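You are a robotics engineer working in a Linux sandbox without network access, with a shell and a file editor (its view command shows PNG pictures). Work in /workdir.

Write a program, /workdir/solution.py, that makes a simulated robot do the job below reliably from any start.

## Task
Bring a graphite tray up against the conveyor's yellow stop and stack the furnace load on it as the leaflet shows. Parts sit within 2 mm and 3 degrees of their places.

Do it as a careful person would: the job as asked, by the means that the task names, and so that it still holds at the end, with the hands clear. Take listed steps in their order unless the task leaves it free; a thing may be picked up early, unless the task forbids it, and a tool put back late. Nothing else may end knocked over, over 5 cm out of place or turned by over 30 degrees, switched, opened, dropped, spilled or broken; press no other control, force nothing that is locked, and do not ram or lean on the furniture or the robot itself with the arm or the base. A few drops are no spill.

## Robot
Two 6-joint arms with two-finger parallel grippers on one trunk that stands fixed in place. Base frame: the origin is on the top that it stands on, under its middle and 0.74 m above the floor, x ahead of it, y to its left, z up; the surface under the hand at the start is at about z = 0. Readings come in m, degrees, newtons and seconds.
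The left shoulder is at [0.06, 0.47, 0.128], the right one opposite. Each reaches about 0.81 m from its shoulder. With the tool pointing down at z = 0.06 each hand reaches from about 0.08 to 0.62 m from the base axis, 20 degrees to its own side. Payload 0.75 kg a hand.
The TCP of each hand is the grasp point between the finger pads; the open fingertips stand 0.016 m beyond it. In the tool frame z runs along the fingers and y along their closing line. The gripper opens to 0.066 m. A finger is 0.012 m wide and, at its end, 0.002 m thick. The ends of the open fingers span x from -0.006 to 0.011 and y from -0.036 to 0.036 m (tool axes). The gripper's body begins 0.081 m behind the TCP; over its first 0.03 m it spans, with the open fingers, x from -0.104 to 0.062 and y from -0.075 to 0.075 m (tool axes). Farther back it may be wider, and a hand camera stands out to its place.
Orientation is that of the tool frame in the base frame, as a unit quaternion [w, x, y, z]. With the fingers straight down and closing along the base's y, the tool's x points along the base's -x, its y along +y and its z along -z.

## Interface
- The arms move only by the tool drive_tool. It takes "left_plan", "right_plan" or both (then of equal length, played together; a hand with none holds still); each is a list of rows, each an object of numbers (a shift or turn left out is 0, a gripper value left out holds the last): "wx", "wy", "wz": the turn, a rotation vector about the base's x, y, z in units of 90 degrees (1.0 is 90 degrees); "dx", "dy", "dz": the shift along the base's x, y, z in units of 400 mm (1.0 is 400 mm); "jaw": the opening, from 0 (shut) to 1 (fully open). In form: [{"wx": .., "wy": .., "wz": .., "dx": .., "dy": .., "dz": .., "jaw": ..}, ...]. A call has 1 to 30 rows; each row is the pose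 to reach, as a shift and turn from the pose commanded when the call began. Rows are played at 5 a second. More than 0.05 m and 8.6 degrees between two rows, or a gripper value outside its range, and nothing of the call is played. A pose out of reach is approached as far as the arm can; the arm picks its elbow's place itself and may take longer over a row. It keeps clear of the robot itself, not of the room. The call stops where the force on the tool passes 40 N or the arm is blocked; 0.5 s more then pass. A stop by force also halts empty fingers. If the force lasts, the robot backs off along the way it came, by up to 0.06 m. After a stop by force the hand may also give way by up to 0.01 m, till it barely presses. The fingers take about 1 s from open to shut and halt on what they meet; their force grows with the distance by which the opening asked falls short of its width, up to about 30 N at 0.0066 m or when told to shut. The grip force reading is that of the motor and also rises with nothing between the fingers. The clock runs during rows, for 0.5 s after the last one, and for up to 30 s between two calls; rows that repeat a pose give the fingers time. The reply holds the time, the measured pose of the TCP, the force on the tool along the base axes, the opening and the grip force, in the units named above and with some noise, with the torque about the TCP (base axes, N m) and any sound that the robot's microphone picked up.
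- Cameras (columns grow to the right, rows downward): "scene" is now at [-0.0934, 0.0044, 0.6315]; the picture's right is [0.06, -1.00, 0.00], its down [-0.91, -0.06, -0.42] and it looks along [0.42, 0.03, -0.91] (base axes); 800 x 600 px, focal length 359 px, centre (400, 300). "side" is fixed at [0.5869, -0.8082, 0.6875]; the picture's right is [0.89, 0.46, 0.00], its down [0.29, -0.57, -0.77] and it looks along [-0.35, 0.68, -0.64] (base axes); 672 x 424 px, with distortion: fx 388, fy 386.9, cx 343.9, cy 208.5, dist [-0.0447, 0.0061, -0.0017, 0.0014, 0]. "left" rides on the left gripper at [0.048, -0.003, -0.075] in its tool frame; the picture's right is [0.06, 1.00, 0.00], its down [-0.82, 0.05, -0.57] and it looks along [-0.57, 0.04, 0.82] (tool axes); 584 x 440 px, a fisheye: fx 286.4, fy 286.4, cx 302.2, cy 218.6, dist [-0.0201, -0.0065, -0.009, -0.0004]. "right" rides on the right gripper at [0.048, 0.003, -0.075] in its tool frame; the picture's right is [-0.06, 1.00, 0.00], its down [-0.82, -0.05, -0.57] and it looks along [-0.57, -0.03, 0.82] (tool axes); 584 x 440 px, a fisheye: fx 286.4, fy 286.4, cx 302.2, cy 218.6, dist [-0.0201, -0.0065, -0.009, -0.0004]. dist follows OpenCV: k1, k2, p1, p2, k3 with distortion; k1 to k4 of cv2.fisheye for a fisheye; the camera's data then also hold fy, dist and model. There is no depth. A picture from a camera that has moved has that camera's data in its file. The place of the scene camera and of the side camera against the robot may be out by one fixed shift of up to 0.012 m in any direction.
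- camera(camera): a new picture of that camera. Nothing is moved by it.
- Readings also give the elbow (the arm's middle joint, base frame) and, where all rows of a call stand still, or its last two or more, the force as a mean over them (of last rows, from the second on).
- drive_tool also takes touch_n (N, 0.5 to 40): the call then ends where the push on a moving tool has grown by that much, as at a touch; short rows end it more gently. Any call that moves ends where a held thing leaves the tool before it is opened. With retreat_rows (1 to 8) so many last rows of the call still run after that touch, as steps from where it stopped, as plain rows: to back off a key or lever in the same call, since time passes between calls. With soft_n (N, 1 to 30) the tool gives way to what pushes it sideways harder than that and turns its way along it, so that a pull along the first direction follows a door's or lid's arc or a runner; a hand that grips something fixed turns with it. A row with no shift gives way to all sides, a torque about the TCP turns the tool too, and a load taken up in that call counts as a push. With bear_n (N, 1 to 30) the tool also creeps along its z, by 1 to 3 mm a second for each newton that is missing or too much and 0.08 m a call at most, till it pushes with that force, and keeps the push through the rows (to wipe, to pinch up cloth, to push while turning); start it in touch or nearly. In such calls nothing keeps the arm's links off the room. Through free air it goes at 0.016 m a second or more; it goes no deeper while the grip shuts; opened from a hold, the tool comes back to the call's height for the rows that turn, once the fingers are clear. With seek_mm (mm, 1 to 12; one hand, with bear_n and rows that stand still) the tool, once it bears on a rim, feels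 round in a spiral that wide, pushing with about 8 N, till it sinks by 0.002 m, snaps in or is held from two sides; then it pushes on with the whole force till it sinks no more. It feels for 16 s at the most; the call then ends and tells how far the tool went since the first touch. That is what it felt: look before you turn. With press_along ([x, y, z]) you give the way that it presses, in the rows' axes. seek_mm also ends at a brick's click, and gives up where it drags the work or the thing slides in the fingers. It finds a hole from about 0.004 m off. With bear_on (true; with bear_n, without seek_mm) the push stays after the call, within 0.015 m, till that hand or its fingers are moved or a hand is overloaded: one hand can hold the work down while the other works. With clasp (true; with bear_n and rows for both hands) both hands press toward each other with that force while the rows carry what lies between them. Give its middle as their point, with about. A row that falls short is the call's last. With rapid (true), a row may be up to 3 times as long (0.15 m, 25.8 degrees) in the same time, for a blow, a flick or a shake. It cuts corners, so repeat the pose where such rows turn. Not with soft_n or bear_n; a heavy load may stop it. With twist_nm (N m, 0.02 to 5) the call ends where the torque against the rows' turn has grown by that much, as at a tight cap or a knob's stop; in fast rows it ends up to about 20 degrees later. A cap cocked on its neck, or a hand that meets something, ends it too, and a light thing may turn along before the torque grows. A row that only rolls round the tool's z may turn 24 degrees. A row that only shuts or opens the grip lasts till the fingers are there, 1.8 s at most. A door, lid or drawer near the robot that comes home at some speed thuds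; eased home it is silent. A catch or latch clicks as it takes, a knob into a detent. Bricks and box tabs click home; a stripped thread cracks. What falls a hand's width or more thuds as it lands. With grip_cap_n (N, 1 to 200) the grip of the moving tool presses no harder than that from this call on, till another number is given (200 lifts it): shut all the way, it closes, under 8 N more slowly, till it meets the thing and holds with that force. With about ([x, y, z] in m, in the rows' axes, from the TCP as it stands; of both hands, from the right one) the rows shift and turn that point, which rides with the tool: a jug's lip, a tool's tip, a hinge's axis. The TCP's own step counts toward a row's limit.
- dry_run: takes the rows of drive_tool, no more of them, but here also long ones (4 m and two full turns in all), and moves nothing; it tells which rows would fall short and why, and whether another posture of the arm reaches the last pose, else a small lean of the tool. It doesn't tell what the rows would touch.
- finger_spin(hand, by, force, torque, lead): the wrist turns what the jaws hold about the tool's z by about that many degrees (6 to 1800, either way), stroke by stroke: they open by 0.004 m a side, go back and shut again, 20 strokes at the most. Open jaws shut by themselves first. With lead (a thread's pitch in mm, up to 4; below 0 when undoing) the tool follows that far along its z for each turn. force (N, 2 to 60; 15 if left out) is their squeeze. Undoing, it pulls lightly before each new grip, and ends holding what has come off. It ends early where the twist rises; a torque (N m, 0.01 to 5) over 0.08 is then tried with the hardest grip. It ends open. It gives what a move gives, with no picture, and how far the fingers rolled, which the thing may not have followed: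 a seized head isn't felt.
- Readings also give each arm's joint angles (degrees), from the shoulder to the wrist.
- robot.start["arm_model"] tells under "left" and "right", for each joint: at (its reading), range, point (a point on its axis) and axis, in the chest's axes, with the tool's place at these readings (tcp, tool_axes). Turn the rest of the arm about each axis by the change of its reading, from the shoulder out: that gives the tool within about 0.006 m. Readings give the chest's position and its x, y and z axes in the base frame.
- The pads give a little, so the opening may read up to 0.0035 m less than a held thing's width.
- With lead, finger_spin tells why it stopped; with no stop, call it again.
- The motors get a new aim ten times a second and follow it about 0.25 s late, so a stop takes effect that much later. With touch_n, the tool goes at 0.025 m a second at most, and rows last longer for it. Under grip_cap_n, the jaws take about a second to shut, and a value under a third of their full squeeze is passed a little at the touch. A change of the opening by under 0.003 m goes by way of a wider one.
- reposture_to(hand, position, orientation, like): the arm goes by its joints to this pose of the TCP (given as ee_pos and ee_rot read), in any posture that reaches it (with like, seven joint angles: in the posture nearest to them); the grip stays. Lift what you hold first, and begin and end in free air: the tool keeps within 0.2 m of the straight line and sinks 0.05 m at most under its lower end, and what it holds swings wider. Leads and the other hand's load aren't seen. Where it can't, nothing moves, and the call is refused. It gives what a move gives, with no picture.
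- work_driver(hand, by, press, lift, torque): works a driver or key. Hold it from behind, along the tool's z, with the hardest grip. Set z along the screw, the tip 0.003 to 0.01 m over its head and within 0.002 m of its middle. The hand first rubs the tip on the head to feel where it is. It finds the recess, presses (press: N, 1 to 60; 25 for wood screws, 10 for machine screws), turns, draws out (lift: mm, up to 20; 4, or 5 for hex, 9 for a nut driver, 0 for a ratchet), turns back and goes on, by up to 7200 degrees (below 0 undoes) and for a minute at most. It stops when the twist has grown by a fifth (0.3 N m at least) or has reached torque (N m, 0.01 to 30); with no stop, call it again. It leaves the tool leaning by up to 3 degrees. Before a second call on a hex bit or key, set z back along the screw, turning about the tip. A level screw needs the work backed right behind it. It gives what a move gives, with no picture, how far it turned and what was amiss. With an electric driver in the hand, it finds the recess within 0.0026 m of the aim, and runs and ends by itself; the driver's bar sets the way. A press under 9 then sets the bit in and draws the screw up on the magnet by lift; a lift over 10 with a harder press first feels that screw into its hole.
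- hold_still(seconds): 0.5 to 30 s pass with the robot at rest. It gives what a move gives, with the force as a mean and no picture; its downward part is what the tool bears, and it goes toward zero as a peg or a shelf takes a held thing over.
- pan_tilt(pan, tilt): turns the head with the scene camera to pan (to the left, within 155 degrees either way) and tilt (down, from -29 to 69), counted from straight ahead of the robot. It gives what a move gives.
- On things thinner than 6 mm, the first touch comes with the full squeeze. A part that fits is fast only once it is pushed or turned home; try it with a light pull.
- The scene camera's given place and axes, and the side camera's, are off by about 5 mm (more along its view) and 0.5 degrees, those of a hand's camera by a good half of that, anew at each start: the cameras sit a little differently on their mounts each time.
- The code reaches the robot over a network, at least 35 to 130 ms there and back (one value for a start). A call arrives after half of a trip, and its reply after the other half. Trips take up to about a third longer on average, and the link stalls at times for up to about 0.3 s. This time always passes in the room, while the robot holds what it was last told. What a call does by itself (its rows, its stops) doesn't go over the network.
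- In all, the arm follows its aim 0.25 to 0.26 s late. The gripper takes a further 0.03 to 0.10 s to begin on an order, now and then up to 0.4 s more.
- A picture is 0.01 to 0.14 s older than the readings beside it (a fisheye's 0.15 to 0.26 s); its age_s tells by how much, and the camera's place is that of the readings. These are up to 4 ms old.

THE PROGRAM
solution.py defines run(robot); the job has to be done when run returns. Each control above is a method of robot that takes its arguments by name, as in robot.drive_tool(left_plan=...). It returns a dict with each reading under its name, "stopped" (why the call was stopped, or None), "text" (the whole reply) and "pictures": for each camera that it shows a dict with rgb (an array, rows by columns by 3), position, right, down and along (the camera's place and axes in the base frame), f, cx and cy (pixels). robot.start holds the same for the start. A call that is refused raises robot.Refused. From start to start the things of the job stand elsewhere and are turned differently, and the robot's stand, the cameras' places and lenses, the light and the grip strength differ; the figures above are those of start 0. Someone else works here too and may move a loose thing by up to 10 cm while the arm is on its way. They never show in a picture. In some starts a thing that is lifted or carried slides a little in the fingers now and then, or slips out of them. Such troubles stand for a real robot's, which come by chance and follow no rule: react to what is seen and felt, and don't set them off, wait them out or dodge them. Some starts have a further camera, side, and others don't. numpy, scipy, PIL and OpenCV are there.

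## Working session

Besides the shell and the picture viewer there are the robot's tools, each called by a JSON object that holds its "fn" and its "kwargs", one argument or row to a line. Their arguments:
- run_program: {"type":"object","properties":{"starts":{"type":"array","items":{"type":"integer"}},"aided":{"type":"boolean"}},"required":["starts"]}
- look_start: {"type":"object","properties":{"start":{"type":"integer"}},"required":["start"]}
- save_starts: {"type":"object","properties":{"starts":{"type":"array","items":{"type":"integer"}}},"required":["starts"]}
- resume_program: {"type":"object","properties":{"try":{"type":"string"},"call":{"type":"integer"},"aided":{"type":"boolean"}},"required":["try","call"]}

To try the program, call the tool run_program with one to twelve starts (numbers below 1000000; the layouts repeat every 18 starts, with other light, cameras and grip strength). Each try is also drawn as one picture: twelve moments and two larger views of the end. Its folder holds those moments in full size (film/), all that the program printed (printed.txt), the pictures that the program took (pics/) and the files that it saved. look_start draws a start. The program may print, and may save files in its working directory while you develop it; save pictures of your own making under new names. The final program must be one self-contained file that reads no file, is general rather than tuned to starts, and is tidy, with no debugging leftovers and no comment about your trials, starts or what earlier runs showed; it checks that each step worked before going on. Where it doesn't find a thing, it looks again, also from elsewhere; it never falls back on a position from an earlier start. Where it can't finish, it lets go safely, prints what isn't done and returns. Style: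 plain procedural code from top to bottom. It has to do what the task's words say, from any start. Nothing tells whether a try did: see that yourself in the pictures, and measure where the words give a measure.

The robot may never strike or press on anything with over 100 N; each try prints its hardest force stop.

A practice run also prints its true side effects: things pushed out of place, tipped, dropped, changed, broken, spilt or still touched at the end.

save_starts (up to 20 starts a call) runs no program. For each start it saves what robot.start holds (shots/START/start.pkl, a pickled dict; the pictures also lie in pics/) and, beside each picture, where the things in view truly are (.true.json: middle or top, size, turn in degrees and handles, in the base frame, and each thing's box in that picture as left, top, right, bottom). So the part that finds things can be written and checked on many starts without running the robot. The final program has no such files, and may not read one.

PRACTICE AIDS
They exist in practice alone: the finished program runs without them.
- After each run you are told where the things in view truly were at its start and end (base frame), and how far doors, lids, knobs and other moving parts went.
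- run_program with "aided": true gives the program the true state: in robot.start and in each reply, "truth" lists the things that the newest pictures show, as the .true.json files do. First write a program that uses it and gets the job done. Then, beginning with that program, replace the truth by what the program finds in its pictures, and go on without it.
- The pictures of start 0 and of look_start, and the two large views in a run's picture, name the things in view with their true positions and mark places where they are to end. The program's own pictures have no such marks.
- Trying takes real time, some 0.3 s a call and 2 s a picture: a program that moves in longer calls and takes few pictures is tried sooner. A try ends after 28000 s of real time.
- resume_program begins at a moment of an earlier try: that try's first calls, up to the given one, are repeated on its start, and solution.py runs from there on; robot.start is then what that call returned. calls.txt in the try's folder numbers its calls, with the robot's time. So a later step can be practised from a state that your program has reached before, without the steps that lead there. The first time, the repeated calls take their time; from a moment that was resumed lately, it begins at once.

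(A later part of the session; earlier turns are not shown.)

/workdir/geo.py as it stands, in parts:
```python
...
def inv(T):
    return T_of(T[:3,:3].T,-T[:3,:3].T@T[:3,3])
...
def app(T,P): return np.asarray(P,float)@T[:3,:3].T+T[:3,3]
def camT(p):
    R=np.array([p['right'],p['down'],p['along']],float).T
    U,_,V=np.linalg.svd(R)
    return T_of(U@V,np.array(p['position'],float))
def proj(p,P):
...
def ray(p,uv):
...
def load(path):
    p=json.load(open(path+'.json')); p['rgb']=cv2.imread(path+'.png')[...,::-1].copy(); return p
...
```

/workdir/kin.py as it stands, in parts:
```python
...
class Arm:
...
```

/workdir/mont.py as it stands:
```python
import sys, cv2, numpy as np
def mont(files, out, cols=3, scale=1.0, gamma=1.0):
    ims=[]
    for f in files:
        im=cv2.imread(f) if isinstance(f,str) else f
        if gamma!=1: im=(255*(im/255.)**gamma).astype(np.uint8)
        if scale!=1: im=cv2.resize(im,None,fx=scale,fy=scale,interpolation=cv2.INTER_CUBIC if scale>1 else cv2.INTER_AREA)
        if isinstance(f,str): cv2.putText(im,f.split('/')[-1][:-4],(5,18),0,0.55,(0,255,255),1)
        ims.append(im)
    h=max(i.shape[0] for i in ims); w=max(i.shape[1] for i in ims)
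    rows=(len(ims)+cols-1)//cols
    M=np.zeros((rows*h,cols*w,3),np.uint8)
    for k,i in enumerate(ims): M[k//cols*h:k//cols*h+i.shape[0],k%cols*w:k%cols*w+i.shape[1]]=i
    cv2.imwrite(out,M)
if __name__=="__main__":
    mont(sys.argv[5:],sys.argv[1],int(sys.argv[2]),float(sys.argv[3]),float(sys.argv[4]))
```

```bash
cd /workdir; python3 -c "
import pickle,numpy as np
np.set_printoptions(suppress=True,linewidth=200)
O=pickle.load(open('runs/005_start1/out.pkl','rb'))
for h,p,prof,q,qm,T,Tm,r in O[:45]:
    print(prof,np.round(np.degrees(q),2),np.round(np.degrees(qm-q),2),np.round((Tm-T)[:3,3]*1000,1),r[h+'_ft_force'])
"
python3 - <<'EOF'
import json,pickle,numpy as np,cv2
S=1000
im=np.full((800,1300,3),255,np.uint8)
def px(x,y): return (int((0.65-y)*S),int((0.72-x)*S))
for s in range(18):
    d=pickle.load(open(f'/workdir/shots/{s}/start.pkl','rb'))
    th={}
    for c in d['pictures']:
        for t in json.load(open(f'/workdir/shots/{s}/pics/000_{c}.true.json'))['things']:
            th[(t['name'],tuple(t['centre']))]=t
    dy=max(k[1][1] for k in th if 'tray' in k[0])-0.398
    P=np.array([k[1][:2] for k in th if 'tray' not in k[0]])
    dd=np.linalg.norm(P[:,None]-P[None],axis=2)+np.eye(len(P))
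    print(s,round(dy,3),'min dist',dd.min().round(3),'max reach',np.linalg.norm(P-[0.06,-0.47],axis=1).max().round(3),'min reach',np.linalg.norm(P-[0.06,-0.47],axis=1).min().round(3))
    for k in th:
        if 'tray' in k[0]: continue
        col={'t':(255,0,0),'f':(0,0,255),'c':(0,160,0)}[k[0][0]]
        cv2.circle(im,px(k[1][0],k[1][1]-dy),15 if k[0][0]!='c' else 10,col,1); cv2.putText(im,str(s),tuple(np.array(px(k[1][0],k[1][1]-dy))+[-7,4]),0,0.35,col,1)
cv2.rectangle(im,px(0.405,0.54),px(0.195,-0.11),(0,0,0),1)
for y in (-0.47,0.47): cv2.circle(im,px(0.06,y),100,(0,0,0),1); cv2.circle(im,px(0.06,y),580,(150,150,150),1)
cv2.circle(im,px(0,0),5,(0,0,0),-1)
cv2.imwrite('/workdir/tmp/a.png',im)
EOF
```

```text
vert [55.38 33.32 64.16  0.02 82.56 25.33] [ 0.26 -0.31  0.06 -0.4   0.14  0.15] [-1.1 -0.   2.5] [0.2, -1.0, 3.0]
vert [55.1  33.03 63.86  0.01 83.15 25.05] [-0.06 -0.49  0.53 -0.47 -0.24 -0.02] [1.1 2.3 1.6] [1.2, -0.5, 2.1]
vert [55.38 33.64 62.67  0.01 83.73 25.34] [ 0.19 -0.5   0.35 -0.39 -0.12 -0.03] [-0.8  0.5  2.7] [0.5, -0.6, 2.3]
vert [55.41 32.19 65.52  0.02 82.33 25.36] [ 0.25  0.39  0.88 -0.39 -0.48  0.04] [-2.   1.3 -7.9] [4.3, -6.7, 1.5]
vert [55.77 32.9  64.16  0.02 82.98 25.73] [-0.01 -0.22  0.71 -0.35 -0.19  0.02] [-0.2  2.6 -1.7] [1.0, -1.6, 1.9]
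vert [55.24 32.12 65.12  0.01 82.79 25.2 ] [-0.02  0.46  0.35 -0.39 -0.03 -0.1 ] [ 0.4  2.1 -5.9] [3.0, -5.1, 1.0]
vert [55.31 33.21 64.24  0.01 82.59 25.26] [-0.01 -0.36  0.36 -0.4  -0.11 -0.09] [0.7 1.7 1.4] [0.8, -1.2, 2.8]
vert [55.48 32.67 64.3   0.02 83.07 25.43] [ 0.    0.75  0.76 -0.43 -0.24 -0.07] [ -0.3   3.  -10.5] [5.4, -7.1, 0.7]
vert [55.4  33.11 63.88  0.02 83.05 25.35] [ 0.25  0.16  0.36 -0.36 -0.06  0.02] [-1.5  0.6 -3.3] [2.5, -3.4, 2.2]
j3 [55.26 33.47 63.23  0.01 83.34 25.21] [ 0.16 -0.53  0.62 -0.48 -0.29  0.06] [-0.6  1.2  1.6] [0.9, -1.7, 2.2]
j3 [55.31 33.33 63.17  0.01 83.53 25.26] [ 0.29 -0.45  0.7  -0.24 -0.34  0.52] [-2.3  0.3  0.4] [0.8, -2.7, 2.1]
j3 [55.58 32.6  64.53  0.02 82.91 25.54] [ 0.16 -0.06  0.55 -0.35 -0.18  0.41] [-1.1  1.2 -2.3] [1.9, -2.1, 2.0]
j3 [55.54 33.21 64.29  0.02 82.54 25.49] [ 0.2  -0.06  0.67 -0.34 -0.47  0.34] [-1.1  0.6 -2.9] [-2.1, 3.0, -0.6]
j3 [55.39 33.28 63.19  0.01 83.57 25.34] [ 0.23  0.17  0.89 -0.21 -0.43  0.35] [-2.3  1.1 -6.2] [3.8, -5.6, 0.7]
j3 [55.13 32.49 65.12  0.01 82.43 25.09] [ 0.35 -0.06  0.34 -0.5  -0.16  0.51] [-1.6 -0.1 -1.2] [1.4, -1.6, 2.1]
j3 [55.36 32.58 64.32  0.01 83.13 25.32] [ 0.23  0.21  0.81 -0.21 -0.39  0.13] [-2.3  1.  -6.1] [3.2, -4.8, 2.0]
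j3 [55.23 33.07 64.03  0.01 82.94 25.18] [ 0.09 -0.2   0.75 -0.5  -0.42  0.36] [-0.1  1.8 -2.1] [-0.6, 1.5, 0.2]
j3 [55.16 32.74 64.13  0.01 83.17 25.11] [ 0.24 -0.47  0.47 -0.25  0.06  0.25] [-2.2  0.9  1.7] [-1.0, 1.3, 1.2]
j6 [54.95 32.76 65.15  0.01 82.13 24.91] [ 0.18 -0.46  1.22 -0.33 -0.78  0.21] [-1.7  1.6 -2.2] [2.3, -3.0, 1.7]
j6 [55.25 33.56 62.67  0.01 83.81 25.2 ] [ 0.23 -0.49  0.63 -0.47 -0.33  0.26] [-1.   0.8  1.2] [-0.6, -1.1, 2.5]
j6 [55.48 33.11 63.65  0.02 83.29 25.44] [ 0.21  0.37  0.72 -0.22 -0.29  0.44] [-2.1  1.1 -7. ] [4.1, -5.9, 1.2]
j6 [55.37 32.89 63.87  0.01 83.28 25.32] [ 0.2  -0.64  1.06 -0.24 -0.52  0.43] [-2.1  1.4  0.2] [-0.7, -1.9, 1.8]
j6 [55.48 33.47 63.13  0.02 83.45 25.44] [ 0.31 -0.68  0.95 -0.3  -0.61  0.44] [-2.3  0.3  1.2] [-0.1, -0.7, 2.3]
j6 [55.2  32.47 65.59  0.01 81.98 25.15] [ 0.23 -0.38  0.48 -0.15 -0.27  0.12] [-1.8 -0.1  0.9] [0.6, -2.3, 2.4]
j6 [55.48 32.74 64.08  0.02 83.21 25.44] [ 0.28 -0.13  1.   -0.35 -0.57  0.2 ] [-2.3  1.  -4. ] [0.5, -0.3, 0.4]
j6 [55.36 32.27 65.74  0.02 82.03 25.32] [ 0.23  0.17  0.86 -0.29 -0.48  0.37] [-2.1  1.1 -6. ] [3.5, -5.3, 1.0]
j6 [55.3  32.82 64.13  0.01 83.09 25.25] [ 0.27  0.06  0.44 -0.26 -0.28  0.17] [-1.7 -0.1 -2.9] [2.0, -1.3, 0.6]
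j12 [55.29 32.41 65.04  0.01 82.59 25.25] [ 0.3  -0.06  0.87 -0.34 -0.67  0.33] [-2.   0.2 -4. ] [-1.0, 3.3, 0.0]
j12 [55.3  32.74 64.22  0.01 83.08 25.26] [ 0.34 -0.43  1.05 -0.41 -0.57  0.49] [-2.6  0.9 -1.6] [1.5, -1.7, 2.0]
j12 [55.32 33.67 62.65  0.01 83.72 25.27] [ 0.22 -0.4   0.73 -0.31 -0.52  0.24] [-1.4  0.3 -0.2] [-0.5, 0.6, 0.9]
j12 [55.69 32.71 65.16  0.02 82.17 25.65] [ 0.26  0.13  0.79 -0.44 -0.55  0.05] [-1.5  0.8 -5.3] [2.1, -5.1, 1.8]
j12 [55.09 32.59 65.31  0.01 82.14 25.04] [ 0.2  -0.22  0.55 -0.41 -0.28  0.35] [-1.   0.8 -0.9] [0.5, -0.7, 1.9]
j12 [55.46 32.86 64.44  0.02 82.74 25.42] [ 0.19 -0.53  0.97 -0.31 -0.63  0.33] [-1.5  1.  -0.3] [1.0, -1.9, 2.5]
j12 [55.56 32.92 63.9   0.02 83.22 25.52] [ 0.31 -0.06  1.2  -0.36 -0.68  0.46] [-2.8  1.3 -5.7] [-3.0, 3.1, -1.0]
j12 [55.26 32.22 65.73  0.01 82.09 25.22] [ 0.27 -0.75  0.89 -0.29 -0.65  0.52] [-1.9  0.2  2. ] [-0.2, 0.1, 2.4]
j12 [55.13 32.84 63.92  0.01 83.28 25.09] [ 0.16 -0.68  0.82 -0.22 -0.41  0.28] [-1.6  1.1  1.7] [0.7, -1.6, 3.4]
ease [55.27 33.51 63.72  0.01 82.81 25.22] [ 0.3  -0.49  0.91 -0.31 -0.61  0.21] [-2.2  0.3 -0.3] [0.5, -2.9, 1.2]
ease [55.59 32.65 64.3   0.02 83.09 25.55] [ 0.26 -0.01  0.81 -0.26 -0.58  0.28] [-1.9  0.3 -4.2] [1.0, -1.2, 0.0]
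ease [55.53 32.59 64.85  0.02 82.6  25.48] [ 0.22 -0.57  0.79 -0.15 -0.39  0.33] [-2.2  0.6  1. ] [-0.5, 2.3, 1.6]
ease [55.52 33.45 63.09  0.02 83.5  25.47] [ 0.2   0.17  0.52 -0.2  -0.22  0.1 ] [-1.7  0.6 -4.2] [2.7, -4.9, 1.8]
ease [55.59 33.05 63.89  0.02 83.1  25.54] [ 0.23 -0.38  0.66 -0.16 -0.29  0.23] [-2.1  0.5 -0. ] [-1.5, 1.7, 2.8]
ease [55.13 32.5  65.53  0.01 82.01 25.09] [ 0.27 -0.4   0.38 -0.48 -0.18  0.43] [-1.1  0.2  1.6] [-0.3, -0.5, 1.4]
ease [55.59 32.82 64.99  0.02 82.23 25.54] [ 0.33 -0.02  0.93 -0.44 -0.54  0.27] [-2.4  0.9 -4.7] [-2.5, 3.5, -0.8]
ease [55.28 32.36 65.3   0.01 82.37 25.24] [ 0.22 -0.22  0.68 -0.09 -0.38  0.44] [-2.2  0.3 -1.5] [1.1, -2.8, 0.8]
ease [55.28 33.7  63.46  0.01 82.87 25.24] [ 0.32 -0.72  0.9  -0.3  -0.53  0.56] [-2.4  0.3  1.8] [0.7, -0.5, 2.6]
0 0.0 min dist 0.056 max reach 0.494 min reach 0.132
1 0.0 min dist 0.056 max reach 0.581 min reach 0.133
2 0.0 min dist 0.051 max reach 0.598 min reach 0.238
3 0.0 min dist 0.057 max reach 0.63 min reach 0.152
4 0.05 min dist 0.054 max reach 0.607 min reach 0.207
5 -0.05 min dist 0.069 max reach 0.64 min reach 0.143
6 0.05 min dist 0.048 max reach 0.556 min reach 0.173
7 0.0 min dist 0.063 max reach 0.599 min reach 0.139
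8 0.0 min dist 0.059 max reach 0.597 min reach 0.158
9 0.0 min dist 0.062 max reach 0.568 min reach 0.146
10 0.05 min dist 0.066 max reach 0.508 min reach 0.215
11 0.0 min dist 0.051 max reach 0.567 min reach 0.141
12 0.0 min dist 0.057 max reach 0.583 min reach 0.169
13 0.0 min dist 0.057 max reach 0.675 min reach 0.153
14 0.0 min dist 0.066 max reach 0.553 min reach 0.217
15 0.0 min dist 0.068 max reach 0.543 min reach 0.193
16 -0.05 min dist 0.06 max reach 0.544 min reach 0.162
17 0.0 min dist 0.061 max reach 0.608 min reach 0.126
```

View /workdir/tmp/a.png

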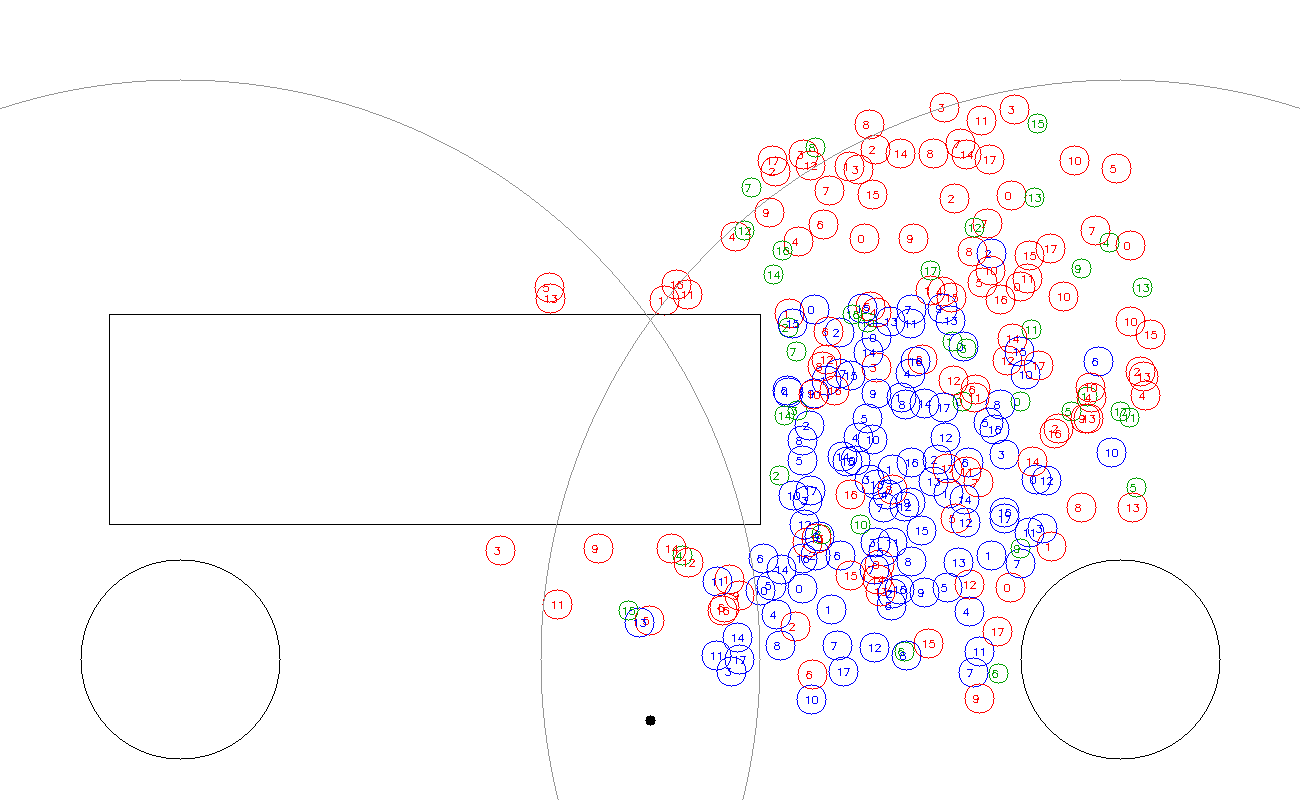

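```bash
cd /workdir; python3 -c "
import pickle,numpy as np,cv2
from mont import mont
L=pickle.load(open('runs/004_start2/log.pkl','rb'))
P=[e for e in L if e['kind']=='pic']
ims=[]
for i in (0,2,3,4):
    e=P[i]; print(e['r']['left_grip_width'])
    im=e['pic']['rgb'][140:440,0:340,::-1].copy(); im=(255*(im/255.)**0.6).astype(np.uint8)
    im=cv2.resize(im,None,fx=2.5,fy=2.5,interpolation=cv2.INTER_CUBIC)
    for x in range(0,340,20): cv2.line(im,(int(x*2.5+1),0),(int(x*2.5+1),8),(0,0,255),1); cv2.putText(im,str(x),(int(x*2.5),20),0,0.35,(0,0,255),1)
    for y in range(140,440,20): cv2.line(im,(0,int((y-140)*2.5+1)),(8,int((y-140)*2.5+1)),(0,0,255),1); cv2.putText(im,str(y),(10,int((y-140)*2.5+4)),0,0.35,(0,0,255),1)
    ims.append(im)
mont(ims,'tmp/a.png',2,1,1)
"

```

```text
0.0658
0.0329
0.0161
0.0
```

View /workdir/tmp/a.png

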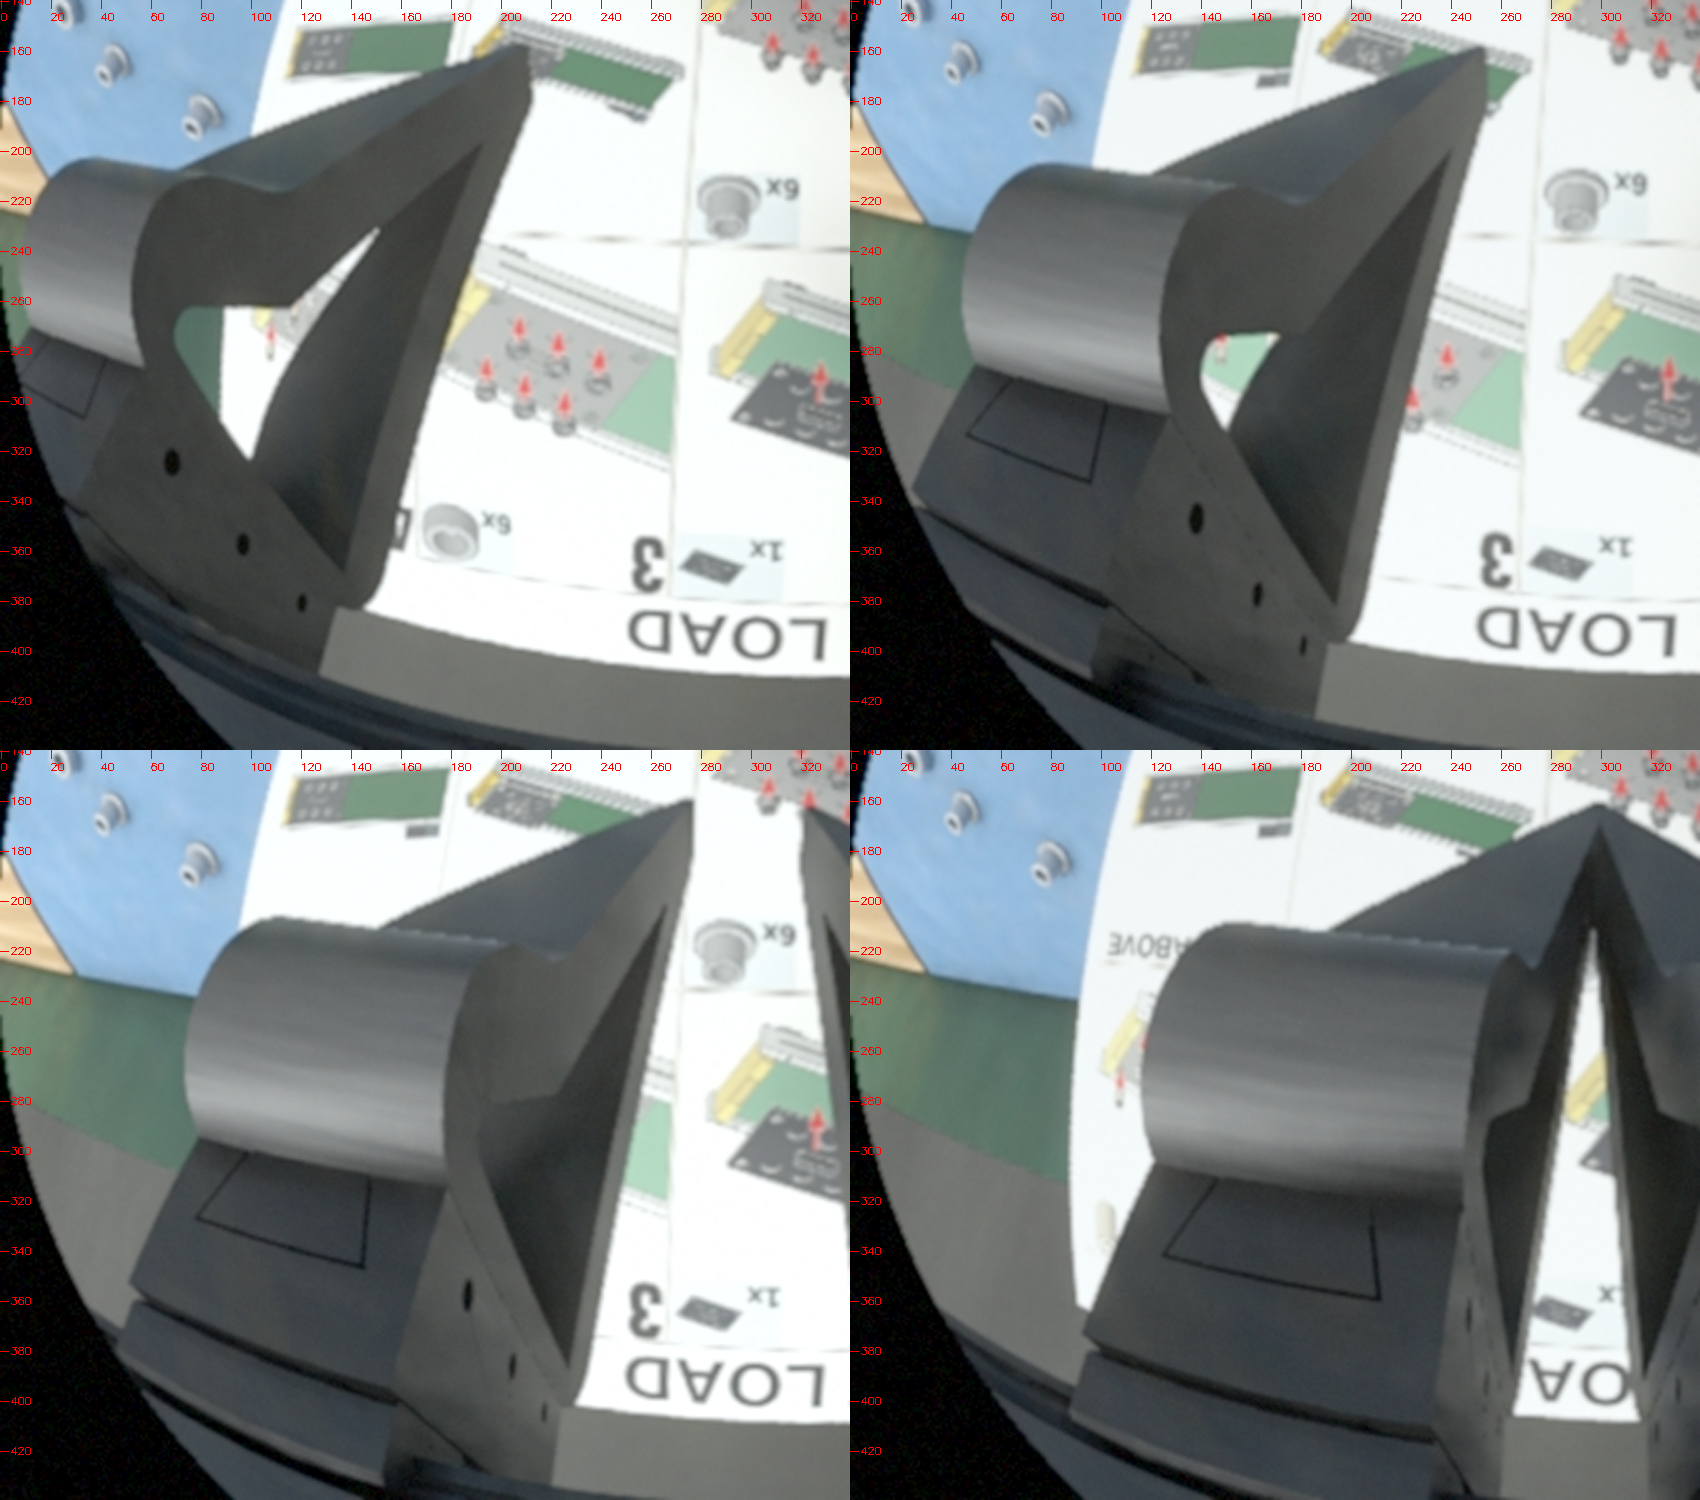

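```bash
cd /workdir; cat > tmp/fing.py <<'EOF'
import sys; sys.path.insert(0,'.')
from geo import *
from kin import *
np.set_printoptions(suppress=True,precision=4)
M={}
for h in ('left','right'):
    L=[]
    for s in range(18):
        d=pickle.load(open(f'shots/{s}/start.pkl','rb'))
        L.append(inv(Arm(d,h).T0)@camT(d['pictures'][h]))
    M[h]=np.mean(L,0); print(M[h],np.std(L,0).max())
L=pickle.load(open('runs/004_start2/log.pkl','rb'))
p=[e for e in L if e['kind']=='pic'][0]['pic']
W=[0.0658,0.0329,0.0161]
obs=dict(A=[(528,45),(634,48),(692,50)],B=[(532,98),(637,102),(692,103)],C=[(483,142),(601,146),(667,152)],D=[(344,572),(486,603),(570,622)],
 F=[(290,190),(452,205),(560,212)],G=[(292,306),None,(558,345)],H1=[(172,462),(346,519),(468,544)],H2=[(243,545),(408,595),(513,617)],H3=[(302,603),(453,646),(544,662)],
 Ki=[(145,368),(320,415),(446,436)],Ko=[(30,328),(125,365),(200,386)],E=[(365,608),(497,642),(576,657)],Bo=[None,(65,488),(130,532)],Ct=[(200,177),(400,188),(515,195)],Co=[(95,158),(205,163),(285,167)])
for k,o in obs.items():
    def res(x):
        return np.concatenate([proj(p,app(inv(M['left']),x+[0,-w/2,0]))-[(q[0]+.5)/2.5-.5,140+(q[1]+.5)/2.5-.5] for q,w in zip(o,W) if q])
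    r=least_squares(res,[0,0,-0.02]); print(k,np.round(r.x*1000,1),np.round(r.fun,1))
# ridge line: planes
def plane(a,b,w):
    ra,rb=[M['left'][:3,:3]@ray(p,[(q[0]+.5)/2.5-.5,140+(q[1]+.5)/2.5-.5]) for q in (a,b)]
    n=np.cross(ra,rb); return n/np.linalg.norm(n), M['left'][:3,3]+[0,w/2,0]
for pl in ([plane((515,46),(180,170),W[0]),plane((842,55),(485,178),0),plane((680,50),(378,178),W[2])],[plane((532,98),(383,570),W[0]),plane((692,103),(583,625),W[2]),plane((637,102),(512,610),W[1])]):
  for z in (0.016,0,-0.02,-0.04):
    A=np.array([n[:2] for n,c in pl]); b=np.array([n@c-n[2]*z for n,c in pl]); print(z,np.linalg.lstsq(A,b,rcond=None)[0]*1000)
EOF
python3 tmp/fing.py
```

```text
[[ 0.0597 -0.817  -0.5736  0.0475]
 [ 0.9982  0.0488  0.0343 -0.0029]
 [ 0.     -0.5746  0.8184 -0.0758]
 [ 0.      0.      0.      1.    ]] 0.0009534705406000626
[[-0.0598 -0.8169 -0.5736  0.0478]
 [ 0.9982 -0.0489 -0.0344  0.0028]
 [ 0.0001 -0.5747  0.8184 -0.0745]
 [ 0.      0.      0.      1.    ]] 0.0009969731206010606
A [ 5.8 -1.8 20.5] [-0.1  0.3  0.3 -0.1 -0.2 -0.1]
B [-2.4 -1.4 19.1] [ 0.   0.  -0.1 -0.3  0.1  0.2]
C [-0.1 -3.4  1.8] [-0.1  0.3  0.3  0.5 -0.2 -0.8]
D [-18.9  -8.5 -51.8] [-0.3  0.4  0.2  1.1 -0.1 -1.4]
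F [ 16.3  -7.7 -34. ] [-0.7  1.5  1.3 -0.4 -0.7 -0.9]
G [  8.   -7.5 -39.5] [-0.3  1.7  0.1 -1.5]
H1 [  9.8  -9.3 -58.3] [-0.2  0.4  0.2 -0.3 -0.1 -0.1]
H2 [ -2.   -9.2 -58.3] [-0.1  0.3  0.1  0.1  0.  -0.3]
H3 [-14.1  -9.3 -58.2] [-0.1  0.2  0.1 -0.2 -0.   0. ]
Ki [ 16.4  -9.7 -55.1] [-0.   0.3 -0.  -0.4  0.   0.1]
Ko [ 16.8 -27.9 -55.5] [-0.  -0.3  0.3 -0.2 -0.3  0.4]
E [-26.7  -9.  -53.1] [-0.6  1.3  0.6  0.  -0.2 -1.2]
Bo [ 16.  -28.7 -66.9] [-0.4  0.6  0.3 -0.6]
Ct [ 24.4  -7.  -43.6] [ 1.7  0.2 -3.3 -0.   1.8 -0.2]
Co [ 23.5 -26.2 -40.5] [-0.2  0.3  0.3  0.  -0.1 -0.2]
0.016 [11.0535 10.325 ]
0 [12.8391 -1.3733]
-0.02 [ 15.0711 -15.9961]
-0.04 [ 17.3031 -30.619 ]
0.016 [-3.6724 -1.7892]
0 [-9.9019 -3.5581]
-0.02 [-17.6888  -5.7693]
-0.04 [-25.4757  -7.9804]
```

```bash
cd /workdir; cat > tmp/hue.py <<'EOF'
import sys; sys.path.insert(0,'.')
from geo import *
from mont import mont
ims=[]
for s,c in [(0,'left'),(2,'right'),(4,'right'),(5,'right'),(6,'left'),(8,'left'),(10,'right'),(13,'right'),(14,'right'),(15,'left'),(16,'right'),(17,'right')]:
    im=cv2.imread(f'shots/{s}/pics/000_{c}.png')
    b,g,r=cv2.GaussianBlur(im.astype(np.float32),(0,0),1).transpose(2,0,1); t=r+g+b+30
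    Y=(np.minimum(r,g)-b)/t; G=(g-np.maximum(r,b))/t; B=(b-r)/t
    o=np.stack([np.clip(B/0.3,0,1),np.clip(G/0.2,0,1),np.clip(Y/0.3,0,1)],-1)
    ims+= [im[:330],(o[:330]*255).astype(np.uint8)]
mont(ims,'tmp/a.png',4,0.75)
EOF
python3 tmp/hue.py
```

```text
(no output)
```

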